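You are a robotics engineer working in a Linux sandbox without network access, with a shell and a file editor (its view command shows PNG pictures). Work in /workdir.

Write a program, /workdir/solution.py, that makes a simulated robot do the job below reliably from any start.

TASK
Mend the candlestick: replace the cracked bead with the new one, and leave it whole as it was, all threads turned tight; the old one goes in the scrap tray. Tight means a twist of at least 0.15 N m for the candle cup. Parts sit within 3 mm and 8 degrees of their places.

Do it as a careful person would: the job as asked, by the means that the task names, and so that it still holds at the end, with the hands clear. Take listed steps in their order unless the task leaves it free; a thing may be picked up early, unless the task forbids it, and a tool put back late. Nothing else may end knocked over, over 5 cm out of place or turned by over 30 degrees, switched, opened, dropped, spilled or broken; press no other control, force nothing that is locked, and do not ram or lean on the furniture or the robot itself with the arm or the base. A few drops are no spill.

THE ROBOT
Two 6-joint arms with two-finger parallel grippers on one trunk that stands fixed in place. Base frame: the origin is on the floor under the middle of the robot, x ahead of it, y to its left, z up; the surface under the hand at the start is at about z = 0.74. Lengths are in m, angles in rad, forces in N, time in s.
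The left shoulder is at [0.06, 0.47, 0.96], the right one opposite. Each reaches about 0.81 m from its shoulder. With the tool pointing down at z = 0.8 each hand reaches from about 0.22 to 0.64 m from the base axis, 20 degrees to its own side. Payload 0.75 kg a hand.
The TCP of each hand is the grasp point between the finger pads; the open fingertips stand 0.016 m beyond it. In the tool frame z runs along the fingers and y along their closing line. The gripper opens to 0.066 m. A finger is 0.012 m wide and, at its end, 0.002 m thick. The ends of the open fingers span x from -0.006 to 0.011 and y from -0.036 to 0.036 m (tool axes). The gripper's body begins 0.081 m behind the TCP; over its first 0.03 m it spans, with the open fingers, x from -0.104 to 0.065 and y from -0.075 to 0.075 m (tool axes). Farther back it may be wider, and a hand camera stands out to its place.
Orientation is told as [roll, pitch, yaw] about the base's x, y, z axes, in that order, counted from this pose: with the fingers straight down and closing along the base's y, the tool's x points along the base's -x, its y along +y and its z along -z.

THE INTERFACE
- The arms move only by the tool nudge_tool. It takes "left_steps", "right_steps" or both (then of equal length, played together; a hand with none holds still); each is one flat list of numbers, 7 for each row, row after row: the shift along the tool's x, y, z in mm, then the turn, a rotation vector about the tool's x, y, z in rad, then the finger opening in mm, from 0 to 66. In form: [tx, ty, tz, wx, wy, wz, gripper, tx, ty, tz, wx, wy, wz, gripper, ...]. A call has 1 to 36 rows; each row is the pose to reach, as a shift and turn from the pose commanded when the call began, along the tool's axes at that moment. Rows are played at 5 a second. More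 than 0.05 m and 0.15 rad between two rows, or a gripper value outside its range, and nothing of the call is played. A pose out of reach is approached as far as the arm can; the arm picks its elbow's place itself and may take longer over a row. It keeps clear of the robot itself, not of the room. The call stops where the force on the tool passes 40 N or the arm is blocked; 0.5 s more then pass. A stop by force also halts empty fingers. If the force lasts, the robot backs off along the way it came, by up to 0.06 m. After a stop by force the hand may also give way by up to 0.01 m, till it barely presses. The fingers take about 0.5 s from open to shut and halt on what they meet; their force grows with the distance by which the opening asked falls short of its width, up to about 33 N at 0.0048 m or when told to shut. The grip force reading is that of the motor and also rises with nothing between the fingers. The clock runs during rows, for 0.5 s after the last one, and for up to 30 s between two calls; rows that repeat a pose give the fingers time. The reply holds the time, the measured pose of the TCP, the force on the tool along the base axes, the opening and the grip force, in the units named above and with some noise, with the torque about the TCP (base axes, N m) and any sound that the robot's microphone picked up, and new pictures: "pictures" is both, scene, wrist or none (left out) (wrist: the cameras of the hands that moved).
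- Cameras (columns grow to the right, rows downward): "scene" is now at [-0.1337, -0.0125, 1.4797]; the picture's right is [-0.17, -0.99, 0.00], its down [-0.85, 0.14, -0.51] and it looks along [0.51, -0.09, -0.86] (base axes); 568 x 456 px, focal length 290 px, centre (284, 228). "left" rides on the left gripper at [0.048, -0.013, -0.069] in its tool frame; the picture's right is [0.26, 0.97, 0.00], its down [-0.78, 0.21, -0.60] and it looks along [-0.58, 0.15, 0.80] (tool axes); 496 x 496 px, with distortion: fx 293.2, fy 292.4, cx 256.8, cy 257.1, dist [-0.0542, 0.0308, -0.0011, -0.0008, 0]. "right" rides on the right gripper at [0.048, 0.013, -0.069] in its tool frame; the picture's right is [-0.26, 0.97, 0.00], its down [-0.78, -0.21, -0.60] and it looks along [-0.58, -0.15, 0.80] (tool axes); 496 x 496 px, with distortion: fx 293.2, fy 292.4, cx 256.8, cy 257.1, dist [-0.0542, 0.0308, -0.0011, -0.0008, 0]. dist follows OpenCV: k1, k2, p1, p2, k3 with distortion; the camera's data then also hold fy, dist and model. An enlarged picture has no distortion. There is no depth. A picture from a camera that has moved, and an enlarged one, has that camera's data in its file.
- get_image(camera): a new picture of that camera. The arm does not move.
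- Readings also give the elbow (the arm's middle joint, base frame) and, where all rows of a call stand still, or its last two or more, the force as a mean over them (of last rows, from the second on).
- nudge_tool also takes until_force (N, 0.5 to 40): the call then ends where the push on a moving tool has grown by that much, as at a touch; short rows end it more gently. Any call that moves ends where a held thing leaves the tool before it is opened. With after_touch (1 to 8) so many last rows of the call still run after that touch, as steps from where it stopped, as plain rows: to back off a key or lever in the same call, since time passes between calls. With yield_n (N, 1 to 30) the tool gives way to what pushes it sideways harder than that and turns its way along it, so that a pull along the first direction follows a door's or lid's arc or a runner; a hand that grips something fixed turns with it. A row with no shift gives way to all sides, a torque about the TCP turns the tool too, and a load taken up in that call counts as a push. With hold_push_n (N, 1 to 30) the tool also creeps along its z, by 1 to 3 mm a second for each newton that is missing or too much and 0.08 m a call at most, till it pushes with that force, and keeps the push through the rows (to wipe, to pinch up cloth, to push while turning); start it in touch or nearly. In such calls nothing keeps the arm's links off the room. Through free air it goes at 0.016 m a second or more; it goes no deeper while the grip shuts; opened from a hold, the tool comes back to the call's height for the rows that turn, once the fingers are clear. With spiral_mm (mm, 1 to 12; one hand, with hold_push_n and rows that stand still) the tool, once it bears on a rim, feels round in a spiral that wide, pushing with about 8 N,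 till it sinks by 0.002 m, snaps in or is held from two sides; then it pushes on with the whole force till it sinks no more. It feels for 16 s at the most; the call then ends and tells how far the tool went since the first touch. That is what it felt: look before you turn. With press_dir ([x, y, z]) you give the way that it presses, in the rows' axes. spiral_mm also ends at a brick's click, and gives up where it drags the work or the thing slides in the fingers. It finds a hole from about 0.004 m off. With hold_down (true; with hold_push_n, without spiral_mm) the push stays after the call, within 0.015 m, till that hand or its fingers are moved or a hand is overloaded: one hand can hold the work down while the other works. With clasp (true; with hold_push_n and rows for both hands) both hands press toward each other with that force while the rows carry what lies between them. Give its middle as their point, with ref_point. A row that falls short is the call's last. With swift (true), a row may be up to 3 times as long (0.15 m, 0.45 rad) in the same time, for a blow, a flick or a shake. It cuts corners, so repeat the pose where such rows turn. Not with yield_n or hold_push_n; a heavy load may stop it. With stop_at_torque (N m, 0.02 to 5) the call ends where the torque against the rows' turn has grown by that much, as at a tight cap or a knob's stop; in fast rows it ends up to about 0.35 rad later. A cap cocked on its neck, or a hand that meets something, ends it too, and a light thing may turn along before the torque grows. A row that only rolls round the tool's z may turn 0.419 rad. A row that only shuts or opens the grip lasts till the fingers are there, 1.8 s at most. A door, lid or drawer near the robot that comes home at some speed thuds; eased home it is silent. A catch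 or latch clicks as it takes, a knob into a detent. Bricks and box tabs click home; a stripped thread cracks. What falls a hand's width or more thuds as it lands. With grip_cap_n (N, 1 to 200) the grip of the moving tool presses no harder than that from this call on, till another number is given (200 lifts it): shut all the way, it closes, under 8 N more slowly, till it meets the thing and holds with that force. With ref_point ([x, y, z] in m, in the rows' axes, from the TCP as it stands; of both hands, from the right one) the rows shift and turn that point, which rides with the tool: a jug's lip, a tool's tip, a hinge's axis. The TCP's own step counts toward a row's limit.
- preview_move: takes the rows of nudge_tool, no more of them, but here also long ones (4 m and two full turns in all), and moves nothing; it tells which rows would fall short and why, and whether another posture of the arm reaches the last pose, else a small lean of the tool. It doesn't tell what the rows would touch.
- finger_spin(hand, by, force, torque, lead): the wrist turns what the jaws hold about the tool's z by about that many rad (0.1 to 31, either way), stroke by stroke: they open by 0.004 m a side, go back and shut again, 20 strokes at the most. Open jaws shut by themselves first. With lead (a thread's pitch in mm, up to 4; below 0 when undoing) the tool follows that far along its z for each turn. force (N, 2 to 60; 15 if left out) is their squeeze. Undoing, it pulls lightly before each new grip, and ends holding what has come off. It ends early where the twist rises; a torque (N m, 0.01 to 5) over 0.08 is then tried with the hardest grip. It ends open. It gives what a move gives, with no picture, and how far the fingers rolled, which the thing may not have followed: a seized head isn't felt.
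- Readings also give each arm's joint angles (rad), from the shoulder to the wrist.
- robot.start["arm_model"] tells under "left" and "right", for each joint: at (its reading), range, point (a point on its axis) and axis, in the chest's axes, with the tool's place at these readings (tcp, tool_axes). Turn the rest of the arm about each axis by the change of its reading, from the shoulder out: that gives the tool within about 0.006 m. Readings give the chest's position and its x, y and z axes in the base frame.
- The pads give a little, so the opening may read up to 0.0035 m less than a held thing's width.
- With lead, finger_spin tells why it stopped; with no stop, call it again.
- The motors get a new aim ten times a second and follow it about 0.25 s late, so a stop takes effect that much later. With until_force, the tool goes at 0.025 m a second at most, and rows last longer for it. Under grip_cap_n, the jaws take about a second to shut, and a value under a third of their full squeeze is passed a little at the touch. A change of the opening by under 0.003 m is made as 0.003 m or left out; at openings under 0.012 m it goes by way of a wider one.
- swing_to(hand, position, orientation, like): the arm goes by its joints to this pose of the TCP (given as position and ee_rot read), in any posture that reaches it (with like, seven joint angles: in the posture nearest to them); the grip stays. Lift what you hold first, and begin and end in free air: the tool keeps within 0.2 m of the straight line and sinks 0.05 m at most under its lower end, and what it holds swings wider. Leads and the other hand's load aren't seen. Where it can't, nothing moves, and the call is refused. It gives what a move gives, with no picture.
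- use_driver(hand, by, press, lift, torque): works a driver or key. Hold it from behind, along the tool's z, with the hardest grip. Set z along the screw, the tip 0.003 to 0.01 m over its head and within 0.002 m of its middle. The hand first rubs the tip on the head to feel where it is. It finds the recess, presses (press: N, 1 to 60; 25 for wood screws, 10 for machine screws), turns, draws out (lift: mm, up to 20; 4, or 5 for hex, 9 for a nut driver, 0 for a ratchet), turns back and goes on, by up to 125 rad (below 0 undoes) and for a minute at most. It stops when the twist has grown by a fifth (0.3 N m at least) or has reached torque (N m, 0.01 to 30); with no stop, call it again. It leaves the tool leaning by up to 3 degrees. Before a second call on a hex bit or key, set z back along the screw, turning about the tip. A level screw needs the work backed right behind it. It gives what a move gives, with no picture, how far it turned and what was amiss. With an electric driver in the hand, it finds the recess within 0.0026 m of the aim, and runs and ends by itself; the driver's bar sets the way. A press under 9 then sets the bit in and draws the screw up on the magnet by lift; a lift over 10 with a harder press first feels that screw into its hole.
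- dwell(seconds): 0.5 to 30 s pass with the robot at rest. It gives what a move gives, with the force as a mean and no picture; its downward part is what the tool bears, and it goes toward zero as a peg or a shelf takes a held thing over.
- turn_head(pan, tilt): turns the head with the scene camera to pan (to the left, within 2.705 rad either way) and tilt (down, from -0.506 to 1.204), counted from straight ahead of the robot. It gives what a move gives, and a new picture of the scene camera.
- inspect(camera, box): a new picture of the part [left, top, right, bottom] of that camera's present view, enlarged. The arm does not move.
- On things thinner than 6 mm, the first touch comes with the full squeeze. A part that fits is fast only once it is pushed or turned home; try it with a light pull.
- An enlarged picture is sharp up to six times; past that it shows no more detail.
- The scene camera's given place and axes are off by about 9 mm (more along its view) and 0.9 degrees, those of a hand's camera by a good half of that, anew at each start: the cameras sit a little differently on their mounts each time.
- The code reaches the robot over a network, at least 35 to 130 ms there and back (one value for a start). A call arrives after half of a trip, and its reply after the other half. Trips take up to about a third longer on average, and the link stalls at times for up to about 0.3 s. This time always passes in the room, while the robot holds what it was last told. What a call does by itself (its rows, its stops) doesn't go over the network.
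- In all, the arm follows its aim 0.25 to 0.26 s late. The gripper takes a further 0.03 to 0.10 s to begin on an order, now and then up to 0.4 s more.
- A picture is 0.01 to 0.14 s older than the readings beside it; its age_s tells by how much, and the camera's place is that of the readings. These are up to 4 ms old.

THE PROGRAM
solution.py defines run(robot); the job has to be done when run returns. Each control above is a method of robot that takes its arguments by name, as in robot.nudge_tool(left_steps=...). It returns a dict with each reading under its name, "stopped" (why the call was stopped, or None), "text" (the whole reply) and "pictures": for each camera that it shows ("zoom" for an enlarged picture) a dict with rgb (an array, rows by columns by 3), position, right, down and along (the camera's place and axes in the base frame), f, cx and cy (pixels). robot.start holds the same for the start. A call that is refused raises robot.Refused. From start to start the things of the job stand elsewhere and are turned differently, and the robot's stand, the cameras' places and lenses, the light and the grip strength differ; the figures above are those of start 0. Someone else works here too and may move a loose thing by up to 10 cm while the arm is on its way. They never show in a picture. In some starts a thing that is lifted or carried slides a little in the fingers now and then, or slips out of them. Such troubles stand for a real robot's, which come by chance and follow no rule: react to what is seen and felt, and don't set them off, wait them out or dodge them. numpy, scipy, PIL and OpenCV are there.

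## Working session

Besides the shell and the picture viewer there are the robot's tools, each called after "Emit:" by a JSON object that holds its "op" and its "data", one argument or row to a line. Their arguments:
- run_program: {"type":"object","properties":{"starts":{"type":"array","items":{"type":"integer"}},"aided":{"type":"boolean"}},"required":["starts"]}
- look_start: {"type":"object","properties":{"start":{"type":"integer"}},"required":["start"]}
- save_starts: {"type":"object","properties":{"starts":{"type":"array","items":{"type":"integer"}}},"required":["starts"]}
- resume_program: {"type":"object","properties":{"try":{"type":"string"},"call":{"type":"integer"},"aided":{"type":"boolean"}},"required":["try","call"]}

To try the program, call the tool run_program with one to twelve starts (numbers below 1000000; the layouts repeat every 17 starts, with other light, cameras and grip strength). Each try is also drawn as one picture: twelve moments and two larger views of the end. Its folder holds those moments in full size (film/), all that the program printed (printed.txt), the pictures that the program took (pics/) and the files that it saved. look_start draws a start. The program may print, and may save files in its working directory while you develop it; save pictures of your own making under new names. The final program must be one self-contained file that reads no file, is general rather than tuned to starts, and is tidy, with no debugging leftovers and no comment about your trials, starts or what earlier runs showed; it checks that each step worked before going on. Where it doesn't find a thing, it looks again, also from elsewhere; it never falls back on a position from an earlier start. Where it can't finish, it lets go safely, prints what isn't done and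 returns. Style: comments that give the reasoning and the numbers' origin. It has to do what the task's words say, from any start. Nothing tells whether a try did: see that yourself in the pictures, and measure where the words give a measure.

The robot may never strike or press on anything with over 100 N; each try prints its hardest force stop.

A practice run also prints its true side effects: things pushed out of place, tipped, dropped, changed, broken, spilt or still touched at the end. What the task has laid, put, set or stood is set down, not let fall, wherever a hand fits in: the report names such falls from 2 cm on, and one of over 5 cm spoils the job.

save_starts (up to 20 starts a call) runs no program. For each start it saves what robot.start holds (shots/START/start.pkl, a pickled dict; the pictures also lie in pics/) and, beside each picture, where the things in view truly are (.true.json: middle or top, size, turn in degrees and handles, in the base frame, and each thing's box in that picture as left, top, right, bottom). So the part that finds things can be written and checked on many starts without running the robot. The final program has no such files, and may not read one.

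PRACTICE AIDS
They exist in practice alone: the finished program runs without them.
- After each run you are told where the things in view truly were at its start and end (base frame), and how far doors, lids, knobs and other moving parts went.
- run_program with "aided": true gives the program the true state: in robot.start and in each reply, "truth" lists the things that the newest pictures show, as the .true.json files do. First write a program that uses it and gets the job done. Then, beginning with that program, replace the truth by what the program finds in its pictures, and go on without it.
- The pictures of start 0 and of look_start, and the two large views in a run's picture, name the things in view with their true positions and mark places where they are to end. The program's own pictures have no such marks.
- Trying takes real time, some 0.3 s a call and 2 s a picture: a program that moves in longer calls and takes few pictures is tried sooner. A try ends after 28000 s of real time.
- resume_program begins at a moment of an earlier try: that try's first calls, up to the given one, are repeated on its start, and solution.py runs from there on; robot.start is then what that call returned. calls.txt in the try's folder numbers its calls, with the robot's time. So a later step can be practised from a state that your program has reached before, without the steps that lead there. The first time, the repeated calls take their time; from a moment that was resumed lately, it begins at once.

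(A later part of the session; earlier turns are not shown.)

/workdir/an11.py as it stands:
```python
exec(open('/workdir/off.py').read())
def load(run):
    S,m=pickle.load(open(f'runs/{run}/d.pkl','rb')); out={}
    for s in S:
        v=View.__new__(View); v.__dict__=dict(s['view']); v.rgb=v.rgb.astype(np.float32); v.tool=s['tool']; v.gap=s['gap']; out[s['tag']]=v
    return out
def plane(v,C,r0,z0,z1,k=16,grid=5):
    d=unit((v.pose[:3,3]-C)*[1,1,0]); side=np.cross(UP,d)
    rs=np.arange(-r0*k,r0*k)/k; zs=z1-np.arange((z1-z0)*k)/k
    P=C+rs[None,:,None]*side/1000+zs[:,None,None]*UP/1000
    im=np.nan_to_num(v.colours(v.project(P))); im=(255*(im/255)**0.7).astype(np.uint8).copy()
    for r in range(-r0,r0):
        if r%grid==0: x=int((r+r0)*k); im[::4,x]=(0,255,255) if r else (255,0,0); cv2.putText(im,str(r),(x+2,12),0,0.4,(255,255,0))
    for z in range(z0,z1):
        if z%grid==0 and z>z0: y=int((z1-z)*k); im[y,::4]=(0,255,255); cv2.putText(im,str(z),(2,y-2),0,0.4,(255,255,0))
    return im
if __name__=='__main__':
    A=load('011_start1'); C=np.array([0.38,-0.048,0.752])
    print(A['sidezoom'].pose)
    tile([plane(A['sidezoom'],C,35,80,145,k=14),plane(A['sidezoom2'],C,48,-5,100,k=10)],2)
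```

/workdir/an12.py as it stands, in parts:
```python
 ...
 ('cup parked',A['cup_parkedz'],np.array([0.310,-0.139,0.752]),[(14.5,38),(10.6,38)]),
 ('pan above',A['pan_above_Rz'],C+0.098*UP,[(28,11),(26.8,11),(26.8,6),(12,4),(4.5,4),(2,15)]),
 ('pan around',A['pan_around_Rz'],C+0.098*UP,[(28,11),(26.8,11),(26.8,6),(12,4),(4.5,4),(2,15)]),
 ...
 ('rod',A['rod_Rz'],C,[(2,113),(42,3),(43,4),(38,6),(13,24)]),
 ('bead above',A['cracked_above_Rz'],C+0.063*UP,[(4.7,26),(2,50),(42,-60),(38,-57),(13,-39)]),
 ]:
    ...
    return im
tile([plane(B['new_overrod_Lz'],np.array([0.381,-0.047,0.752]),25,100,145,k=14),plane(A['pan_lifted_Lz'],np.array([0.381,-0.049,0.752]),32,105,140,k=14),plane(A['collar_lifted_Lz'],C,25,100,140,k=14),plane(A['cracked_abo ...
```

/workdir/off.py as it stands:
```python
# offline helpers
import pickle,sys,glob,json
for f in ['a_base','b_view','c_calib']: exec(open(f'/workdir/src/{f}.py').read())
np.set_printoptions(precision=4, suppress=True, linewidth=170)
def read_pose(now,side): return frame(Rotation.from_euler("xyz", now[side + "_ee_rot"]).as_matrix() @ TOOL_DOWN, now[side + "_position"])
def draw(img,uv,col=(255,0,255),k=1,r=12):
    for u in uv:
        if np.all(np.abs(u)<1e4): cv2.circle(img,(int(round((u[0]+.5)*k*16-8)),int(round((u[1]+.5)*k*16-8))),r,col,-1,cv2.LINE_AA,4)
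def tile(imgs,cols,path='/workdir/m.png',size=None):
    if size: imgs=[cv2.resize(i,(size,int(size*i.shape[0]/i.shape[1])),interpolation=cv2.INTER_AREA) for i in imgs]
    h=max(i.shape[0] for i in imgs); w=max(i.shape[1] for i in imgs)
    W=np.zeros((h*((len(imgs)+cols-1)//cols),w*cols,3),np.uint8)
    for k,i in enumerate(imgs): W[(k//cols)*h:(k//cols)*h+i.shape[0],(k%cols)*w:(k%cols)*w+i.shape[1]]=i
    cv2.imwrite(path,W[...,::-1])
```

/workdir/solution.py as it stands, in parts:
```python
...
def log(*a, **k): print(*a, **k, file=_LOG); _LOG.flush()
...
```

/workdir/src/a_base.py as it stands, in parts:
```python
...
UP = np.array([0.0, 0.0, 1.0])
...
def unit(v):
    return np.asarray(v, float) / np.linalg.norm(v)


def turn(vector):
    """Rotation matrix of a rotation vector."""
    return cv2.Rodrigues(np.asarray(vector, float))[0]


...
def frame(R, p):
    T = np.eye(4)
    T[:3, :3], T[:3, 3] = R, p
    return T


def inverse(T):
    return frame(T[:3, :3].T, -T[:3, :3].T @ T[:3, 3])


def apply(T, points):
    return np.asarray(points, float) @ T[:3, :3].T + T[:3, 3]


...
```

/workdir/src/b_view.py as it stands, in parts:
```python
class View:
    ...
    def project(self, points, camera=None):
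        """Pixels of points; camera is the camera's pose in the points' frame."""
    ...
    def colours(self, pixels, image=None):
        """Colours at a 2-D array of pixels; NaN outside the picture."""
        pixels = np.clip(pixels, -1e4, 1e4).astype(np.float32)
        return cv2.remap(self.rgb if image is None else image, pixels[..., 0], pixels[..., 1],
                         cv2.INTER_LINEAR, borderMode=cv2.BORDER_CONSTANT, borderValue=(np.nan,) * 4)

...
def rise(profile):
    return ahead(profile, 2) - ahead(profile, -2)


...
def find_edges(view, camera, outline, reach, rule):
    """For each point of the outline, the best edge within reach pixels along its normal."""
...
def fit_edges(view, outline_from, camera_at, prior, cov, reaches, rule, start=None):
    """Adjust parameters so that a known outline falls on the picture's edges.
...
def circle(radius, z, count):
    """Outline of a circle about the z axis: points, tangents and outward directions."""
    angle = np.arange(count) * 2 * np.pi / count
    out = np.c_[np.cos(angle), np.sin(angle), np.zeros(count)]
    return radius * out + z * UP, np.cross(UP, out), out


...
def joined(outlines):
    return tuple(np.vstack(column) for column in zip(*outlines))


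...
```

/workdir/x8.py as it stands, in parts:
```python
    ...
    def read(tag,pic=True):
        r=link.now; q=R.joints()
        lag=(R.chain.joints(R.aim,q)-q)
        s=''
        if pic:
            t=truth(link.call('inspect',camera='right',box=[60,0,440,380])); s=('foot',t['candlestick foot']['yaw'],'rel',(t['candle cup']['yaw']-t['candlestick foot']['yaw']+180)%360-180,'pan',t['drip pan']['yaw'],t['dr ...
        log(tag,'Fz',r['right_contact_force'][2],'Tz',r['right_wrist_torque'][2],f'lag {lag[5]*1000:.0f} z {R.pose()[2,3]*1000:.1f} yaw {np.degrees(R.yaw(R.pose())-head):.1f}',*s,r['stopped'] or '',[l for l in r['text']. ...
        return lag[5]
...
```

View /workdir/m1.png

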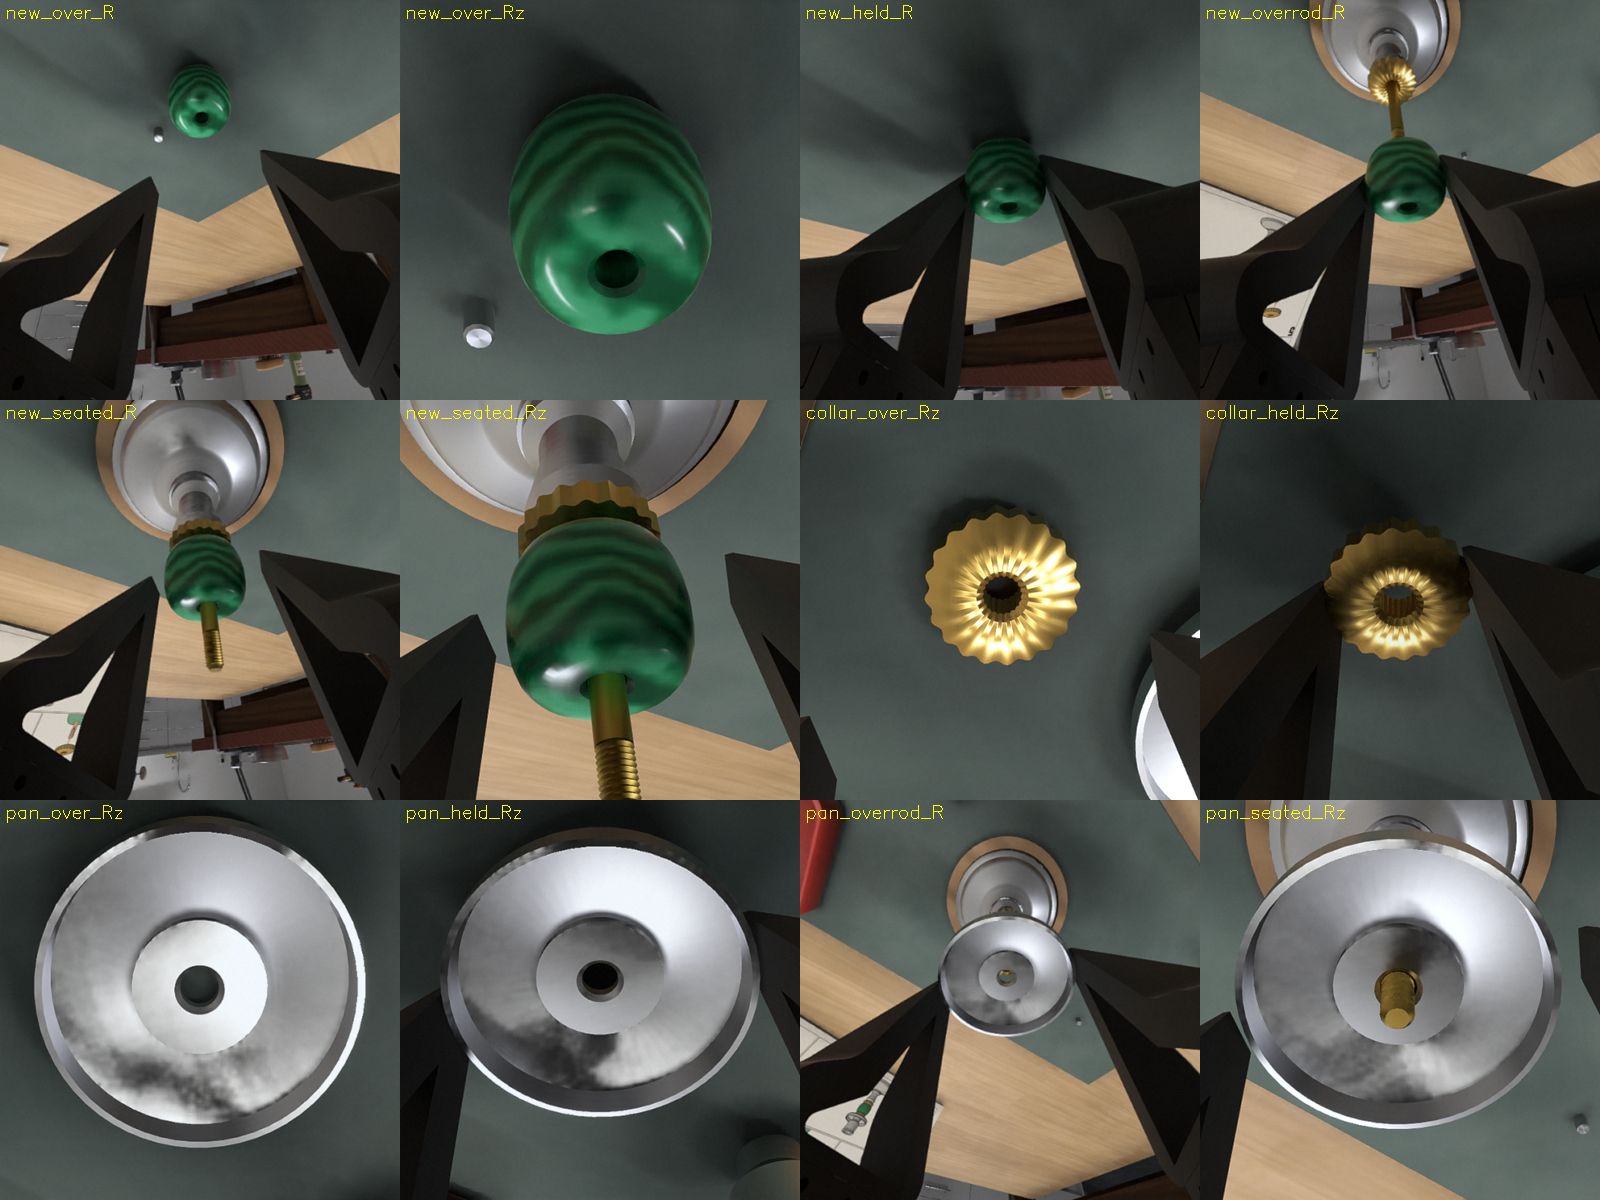

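```bash
cd /workdir && cat > src/e_parts.py <<'E'


def tones(rgb):
    """Lightness, redness and yellowness on a log scale, so that edges count alike in light and shade."""
    red, green, blue = np.moveaxis(np.log(rgb + 12), -1, 0)
    return np.stack([(red + green + blue) / 3, red - green, (red + green) / 2 - blue], -1)


class Shape:
    """A turned part: its profile (radius and height in mm, round the section) and what shows of it."""
    AROUND = 48

    def __init__(self, profile, creases, weights, fits_colour):
        self.corners = np.array(profile, float) / 1000
        self.creases = [profile.index(corner) for corner in creases]
        self.weights = np.array(weights, np.float32)        # of the three tones, for its edges
        self.fits_colour = fits_colour
        self.radius, self.height = self.corners.max(0)
        self.sides = np.roll(self.corners, -1, 0) - self.corners
        self.facing = self.sides[:, ::-1] * [1, -1] / np.linalg.norm(self.sides, axis=1)[:, None]
        self.section = np.zeros((int(self.height * 5000) + 3, int(self.radius * 5000) + 3), np.uint8)
        cv2.fillPoly(self.section, [np.round(self.corners * 5000).astype(np.int32) + [0, 1]], 1)

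    def rule(self, profile):
        return np.linalg.norm(rise(tones(profile) * self.weights), axis=-1), True, 0.08

    def holds(self, points):
        """Which of these points lie in the material."""
        rows = np.clip(np.round(points[..., 2] * 5000) + 1, 0, self.section.shape[0] - 1).astype(int)
        columns = np.minimum(np.round(np.hypot(points[..., 0], points[..., 1]) * 5000), self.section.shape[1] - 1)
        return self.section[rows, columns.astype(int)] > 0

    def in_sight(self, points, normals, eye):
        rays = (eye - points) / np.linalg.norm(eye - points, axis=1)[:, None]
        steps = np.arange(0.0008, 2 * self.radius + self.height, 0.0008)[:, None, None]
        return ~self.holds(points + 0.0004 * normals + steps * rays).any(0)

    def outline(self, eye):
        """Silhouette and creases as seen from the eye: points, tangents and outward directions."""
        parts = []
        _, _, out = circle(1.0, 0.0, self.AROUND)
        front = np.outer(self.facing[:, 0], out @ eye) + \
            (self.facing[:, 1] * eye[2] - (self.facing * self.corners).sum(1))[:, None] > 0
        for k, (radius, z) in enumerate(self.corners):
            convex = self.sides[k - 1] @ self.facing[k] > 0
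            shows = (front[k - 1] | front[k]) if k in self.creases else (front[k - 1] != front[k]) & convex
            if radius > 0:
                points, tangents, _ = circle(radius, z, self.AROUND)
                normal = unit(self.facing[k - 1] + self.facing[k])
                shows = shows & (np.arange(self.AROUND) % (1 if radius > 0.006 else 2) == 0)
                parts.append([column[shows] for column in (points, tangents, normal[0] * out + normal[1] * UP)])
        # a cone's silhouette is a pair of straight lines, where its surface runs along the line of sight
        for corner, side, (outward, upward) in zip(self.corners, self.sides, self.facing):
            cosine = (outward * corner[0] + upward * (corner[1] - eye[2])) / (outward * np.hypot(*eye[:2]) + 1e-12)
            if outward > 0 and abs(cosine) < 1:
                sight = unit(eye - corner[1] * UP)
                count = int(np.ceil(np.linalg.norm(side) * np.hypot(*sight[:2]) / 0.002))
                places = corner + np.outer((np.arange(count) + 0.5) / count, side)
                for angle in np.arctan2(eye[1], eye[0]) + np.arccos(cosine) * np.array([-1, 1]):
                    axes = np.array([[np.cos(angle), np.sin(angle), 0.0], UP])
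                    parts.append([places @ axes, np.tile(unit(side) @ axes, (count, 1)),
                                  np.tile([outward, upward] @ axes, (count, 1))])
        points, tangents, normals = joined(parts)
        keep = self.in_sight(points, normals, eye)
        return points[keep], tangents[keep], normals[keep]

    def surface(self, eye):
        """Points of the surface that face the eye."""
        _, _, out = circle(1.0, 0.0, 16)
        middles = self.corners + self.sides / 2
        points = (middles[:, :1, None] * out + middles[:, 1:, None] * UP).reshape(-1, 3)
        normals = (self.facing[:, :1, None] * out + self.facing[:, 1:, None] * UP).reshape(-1, 3)
        keep = (((eye - points) * normals).sum(1) > 0.3 * np.linalg.norm(eye)) & self.in_sight(points, normals, eye)
        return points[keep]


def is_silver(tone):
    return -0.12 < tone[1] < 0.15 and abs(tone[2]) < 0.22


def is_gilt(tone):
    return tone[2] > 0.35 and tone[1] > 0


def is_green(tone):
    return tone[1] < -0.35


# Profiles as measured in enlarged pictures from the side and from above.
CUP = Shape([(3, 0), (9, 0), (9, 7.5), (13.5, 12.5), (13.5, 34), (15, 35.5), (15, 38), (11, 38), (11, 18.5),
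             (0, 18.5), (0, 12), (3, 12)], [(15, 38), (11, 38)], (1, 2, 2), is_silver)
PAN = Shape([(3.6, 0), (10, 0), (25, 2), (28, 4.5), (28, 11), (26.8, 11), (26.3, 5), (13, 3), (12, 4), (4.5, 4),
             (3.6, 3.2)], [(12, 4), (4.5, 4)], (1, 2, 2), is_silver)
COLLAR = Shape([(4.5, 0), (9, 0), (13.1, 2), (13.1, 7), (9, 9), (4.5, 9), (3.6, 8.2), (3.6, 0.8)],
               [], (0.4, 2, 2), is_gilt)
BEAD = Shape([(4.5, 0), (9, 0), (12.5, 1), (14, 2.8), (15, 5), (15.8, 9.5), (16, 13), (15.8, 16.5), (15, 21), (14, 23.2),
              (12.5, 25), (9, 26), (4.5, 26), (3.6, 25.2), (3.6, 0.8)], [], (0.4, 2, 1), is_green)
FOOT = Shape([(0, 0), (42, 0), (42, 3), (38.1, 6), (19, 13), (13, 21), (13, 24), (11.5, 24), (11.5, 54), (13.1, 56),
              (13.1, 61), (9, 63), (3, 63), (3, 112), (2.1, 113), (0, 113)], [(38.1, 6), (13, 24)], (1, 2, 2), is_silver)
E
cat > an13.py <<'E'
exec(open('/workdir/an11.py').read().split("if __name__")[0])
exec(open('/workdir/src/e_parts.py').read())
A=load('012_start1'); B=load('014_start1'); D=load('015_start1')
def fit(v,shape,T,cov,reaches=(12,6,3)):
    def pose(x): return frame(turn([x[3],x[4],0])@T[:3,:3],T[:3,3]+x[:3])
    x,c,met=fit_edges(v,shape.outline,lambda x:inverse(pose(x))@v.pose,np.zeros(5),np.diag(cov)**2,reaches,shape.rule)
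    return pose(x),x,c,met
def overlay(v,shape,T,size=400,met=None):
    cam=inverse(T)@v.pose; o=shape.outline(cam[:3,3]); uv=v.project(o[0],cam)
    mid=(uv.max(0)+uv.min(0))/2; half=(uv.max(0)-uv.min(0)).max()*0.6; k=size/2/half
    M=np.array([[k,0,size/2-k*mid[0]],[0,k,size/2-k*mid[1]]])
    im=cv2.warpAffine((255*(v.rgb/255)**0.6).astype(np.uint8),M,(size,size),flags=cv2.INTER_CUBIC)
    found,px,n=find_edges(v,cam,o,3,shape.rule)
    draw(im,(uv-mid)*k+size/2,r=18); draw(im,(px[found]-mid)*k+size/2,(255,255,0),r=14)
    return im
if __name__=='__main__':
  ims=[]
  for tag,S,shape,p in [('cup_parkedz',A,CUP,[.310,-.139,.752]),('cup_parked',A,CUP,[.310,-.139,.752]),('pan_parkedz',A,PAN,[.310,-.199,.752]),('pan_parked',A,PAN,[.310,-.199,.752]),
     ('collar_parkedz',A,COLLAR,[.311,-.258,.752]),('collar_parked',A,COLLAR,[.311,-.258,.752]),('new_over_Rz',B,BEAD,[.388,.09,.752]),('new_over_R',B,BEAD,[.388,.09,.752]),
     ('rod_R',A,FOOT,[.381,-.0485,.752]),('new_seated_Rz',B,BEAD,[.381,-.047,.815]),('pan_seated_Rz',B,PAN,[.381,-.047,.850]),('cup_seated_R',D,CUP,[.381,-.047,.858])]:
    v=S[tag]; T,x,c,met=fit(v,shape,frame(np.eye(3),p),[.002,.002,.0001,.001,.001],(24,12,6,3) if 'z' in tag[-1] else (10,5,3))
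    print(tag,x*1000,met.mean().round(2),len(met), np.nanmedian(tones(v.colours(v.project(apply(T,shape.surface(v.pose[:3,3]-T[:3,3])))[None])[0]),0)); ims.append(overlay(v,shape,T))
  tile(ims,4)
E
python3 an13.py
```

```text
cup_parkedz [-1.0665 -0.7716  0.006   0.1653 -0.257 ] 0.75 138 [ 4.2057 -0.0006 -0.0035]
cup_parked [-1.0035 -0.7608 -0.0048  0.0635 -0.1253] 0.8 138 [ 4.3886 -0.0029 -0.0062]
pan_parkedz [-0.2138 -0.5273  0.0236  0.0075 -0.1309] 0.87 158 [ 4.9855 -0.0016 -0.0005]
pan_parked [-0.1096 -0.2877  0.0275  0.0123 -0.0422] 0.75 158 [ 5.2425 -0.0045 -0.0024]
collar_parkedz [-0.6703 -0.185   0.0046 -0.0168  0.0365] 0.38 71 [4.5027 0.2066 0.6698]
collar_parked [-0.5357 -0.5784  0.005   0.0092  0.0012] 0.69 72 [4.8472 0.1694 0.6466]
new_over_Rz [ 0.0261  1.2232  0.0671 -0.1128  0.1151] 0.56 80 [ 4.0224 -0.7666 -0.0315]
new_over_R [ 0.3     1.4041  0.0035 -0.0196  0.0332] 0.84 80 [ 4.1174 -0.7832 -0.0469]
rod_R [-0.3675  0.1058  0.0005 -0.0055 -0.4392] 0.88 198 [4.8221 0.0968 0.3836]
new_seated_Rz [-0.0155 -1.087  -0.0006  0.0155  0.0104] 0.56 85 [ 3.9614 -0.6215  0.0159]
pan_seated_Rz [-0.2461 -0.9415  0.1736  0.1241 -0.2984] 0.59 161 [ 4.6906  0.0018 -0.0045]
cup_seated_R [-0.3489 -1.2239  0.075   0.1507 -0.26  ] 0.8 153 [ 4.6224 -0.0046 -0.0233]
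```

View /workdir/m.png

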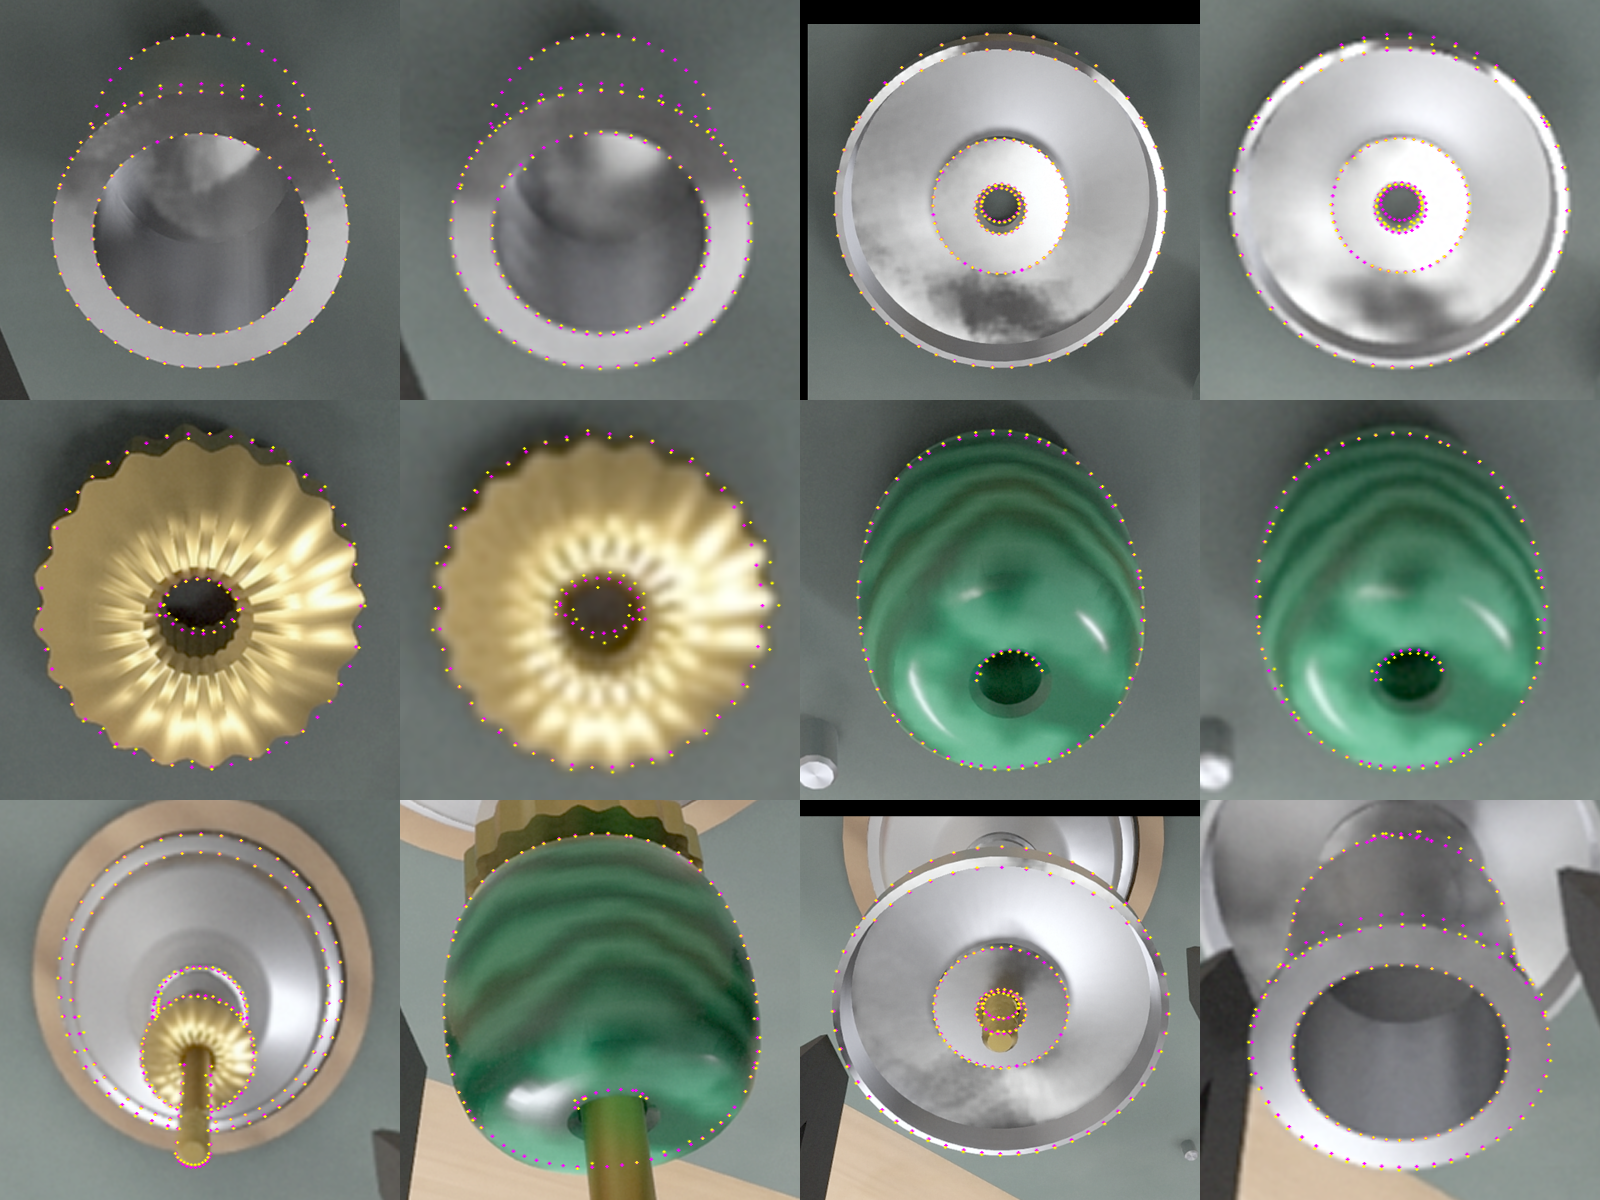

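```bash
cd /workdir && cat > an14.py <<'E'
exec(open('/workdir/an13.py').read().split("if __name__=='__main__':\n  ims")[0])
from scipy.optimize import minimize
# refine the bead's and collar's profile
def resid(shape,cases,reach=8):
    tot=[]
    for v,T in cases:
        T2,x,c,met=fit(v,shape,T,[.002,.002,.0005,.001,.001],(16,8,4))
        cam=inverse(T2)@v.pose; o=shape.outline(cam[:3,3]); uv=v.project(o[0],cam)
        found,px,n=find_edges(v,cam,o,reach,shape.rule)
        mm=np.linalg.norm(o[0]-cam[:3,3],axis=1)/v.focal[0]*1000
        d=((px-uv)*n).sum(1)*mm
        tot+=[(round(np.hypot(*p[:2])*1000,1),round(p[2]*1000,1),e) for p,e,f in zip(o[0],d,found) if f]
    tot=np.array(tot)
    for r,z in shape.corners*1000:
        k=(np.abs(tot[:,0]-r)<0.06)&(np.abs(tot[:,1]-z)<0.06)
        if k.sum()>3: print(f'  r{r:.1f} z{z:.1f} n{k.sum()} med {np.median(tot[k,2]):.2f} iqr {np.subtract(*np.percentile(tot[k,2],[75,25])):.2f}')
P=lambda *p: frame(np.eye(3),p)
print('bead')
for prof in ([(4.5, 0), (11, 0), (13.2, 1.2), (14.2, 3), (15.1, 5.5), (15.8, 9.5), (16, 13), (15.8, 16.5), (15.1, 20.5), (14.2, 23),(13.2, 24.8), (11, 26), (4.5, 26), (3.6, 25.2), (3.6, 0.8)],):
  sh=Shape(prof,[],(0.4,2,1),is_green)
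  resid(sh,[(B['new_over_Rz'],P(.388,.091,.752)),(B['new_seated_Rz'],P(.381,-.048,.815)),(A['cracked_parkedz'],P(.44,-.228,.756)),(A['cracked_above_Rz'],P(.381,-.048,.815)),(A['cracked_above_Lz'],P(.381,-.048,.815)),(B['new_seated_Lz'],P(.381,-.048,.815))])
print('collar')
resid(COLLAR,[(A['collar_parkedz'],P(.311,-.258,.752)),(B['collar_over_Rz'],P(.311,-.258,.752)),(A['collar_above_Rz'],P(.381,-.048,.841)),(A['collar_above_Lz'],P(.381,-.048,.841)),(A['collar_around_Rz'],P(.381,-.048,.841))],12)
print('cup')
resid(CUP,[(A['cup_parkedz'],P(.309,-.140,.752)),(D['cup_seated_Rz'],P(.381,-.048,.858)),(D['cup_seated_Lz'],P(.381,-.048,.858)),(A['cup_above_Rz'],P(.381,-.048,.858))])
print('pan')
resid(PAN,[(A['pan_parkedz'],P(.310,-.199,.752)),(B['pan_seated_Rz'],P(.381,-.048,.850)),(B['pan_seated_Lz'],P(.381,-.048,.850)),(A['pan_above_Rz'],P(.381,-.048,.850))])
tile([plane(A['collar_lifted_Lz'],np.array([0.381,-0.0485,0.752]),18,115,140,k=24,grid=2),plane(A['collar_above_Lz'],np.array([0.381,-0.0485,0.752]),18,80,105,k=24,grid=2)],2)
E
python3 an14.py
```

```text
bead
  r11.0 z0.0 n21 med 0.07 iqr 0.55
  r13.2 z1.2 n26 med 0.00 iqr 0.37
  r14.2 z3.0 n17 med 0.08 iqr 0.29
  r15.1 z5.5 n30 med 0.16 iqr 0.18
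  r15.8 z9.5 n18 med 0.03 iqr 0.20
  r16.0 z13.0 n15 med -0.01 iqr 0.11
  r15.8 z16.5 n15 med -0.03 iqr 0.11
  r15.1 z20.5 n24 med 0.03 iqr 0.19
  r14.2 z23.0 n35 med 0.00 iqr 0.24
  r13.2 z24.8 n39 med -0.04 iqr 0.13
  r11.0 z26.0 n23 med -0.03 iqr 0.19
  r4.5 z26.0 n21 med 0.09 iqr 0.15
  r3.6 z25.2 n41 med 0.12 iqr 0.43
collar
  r9.0 z0.0 n16 med -0.36 iqr 0.18
  r13.1 z2.0 n88 med 0.00 iqr 0.63
  r13.1 z7.0 n118 med 0.06 iqr 0.60
  r9.0 z9.0 n18 med -0.33 iqr 0.63
  r4.5 z9.0 n10 med -0.06 iqr 0.16
  r3.6 z8.2 n46 med 0.01 iqr 0.61
  r3.6 z0.8 n37 med -0.22 iqr 1.41
cup
  r9.0 z0.0 n32 med 0.05 iqr 0.07
  r13.5 z12.5 n54 med -0.10 iqr 0.13
  r15.0 z35.5 n52 med -0.41 iqr 0.65
  r15.0 z38.0 n179 med 0.07 iqr 0.04
  r11.0 z38.0 n174 med 0.05 iqr 0.04
pan
  r3.6 z0.0 n34 med -0.19 iqr 0.58
  r25.0 z2.0 n15 med -0.45 iqr 0.22
  r28.0 z4.5 n48 med -0.07 iqr 0.42
  r28.0 z11.0 n124 med 0.07 iqr 0.05
  r26.8 z11.0 n53 med -0.02 iqr 0.08
  r12.0 z4.0 n151 med 0.04 iqr 0.06
  r4.5 z4.0 n77 med 0.11 iqr 0.06
  r3.6 z3.2 n35 med 0.19 iqr 1.04
```

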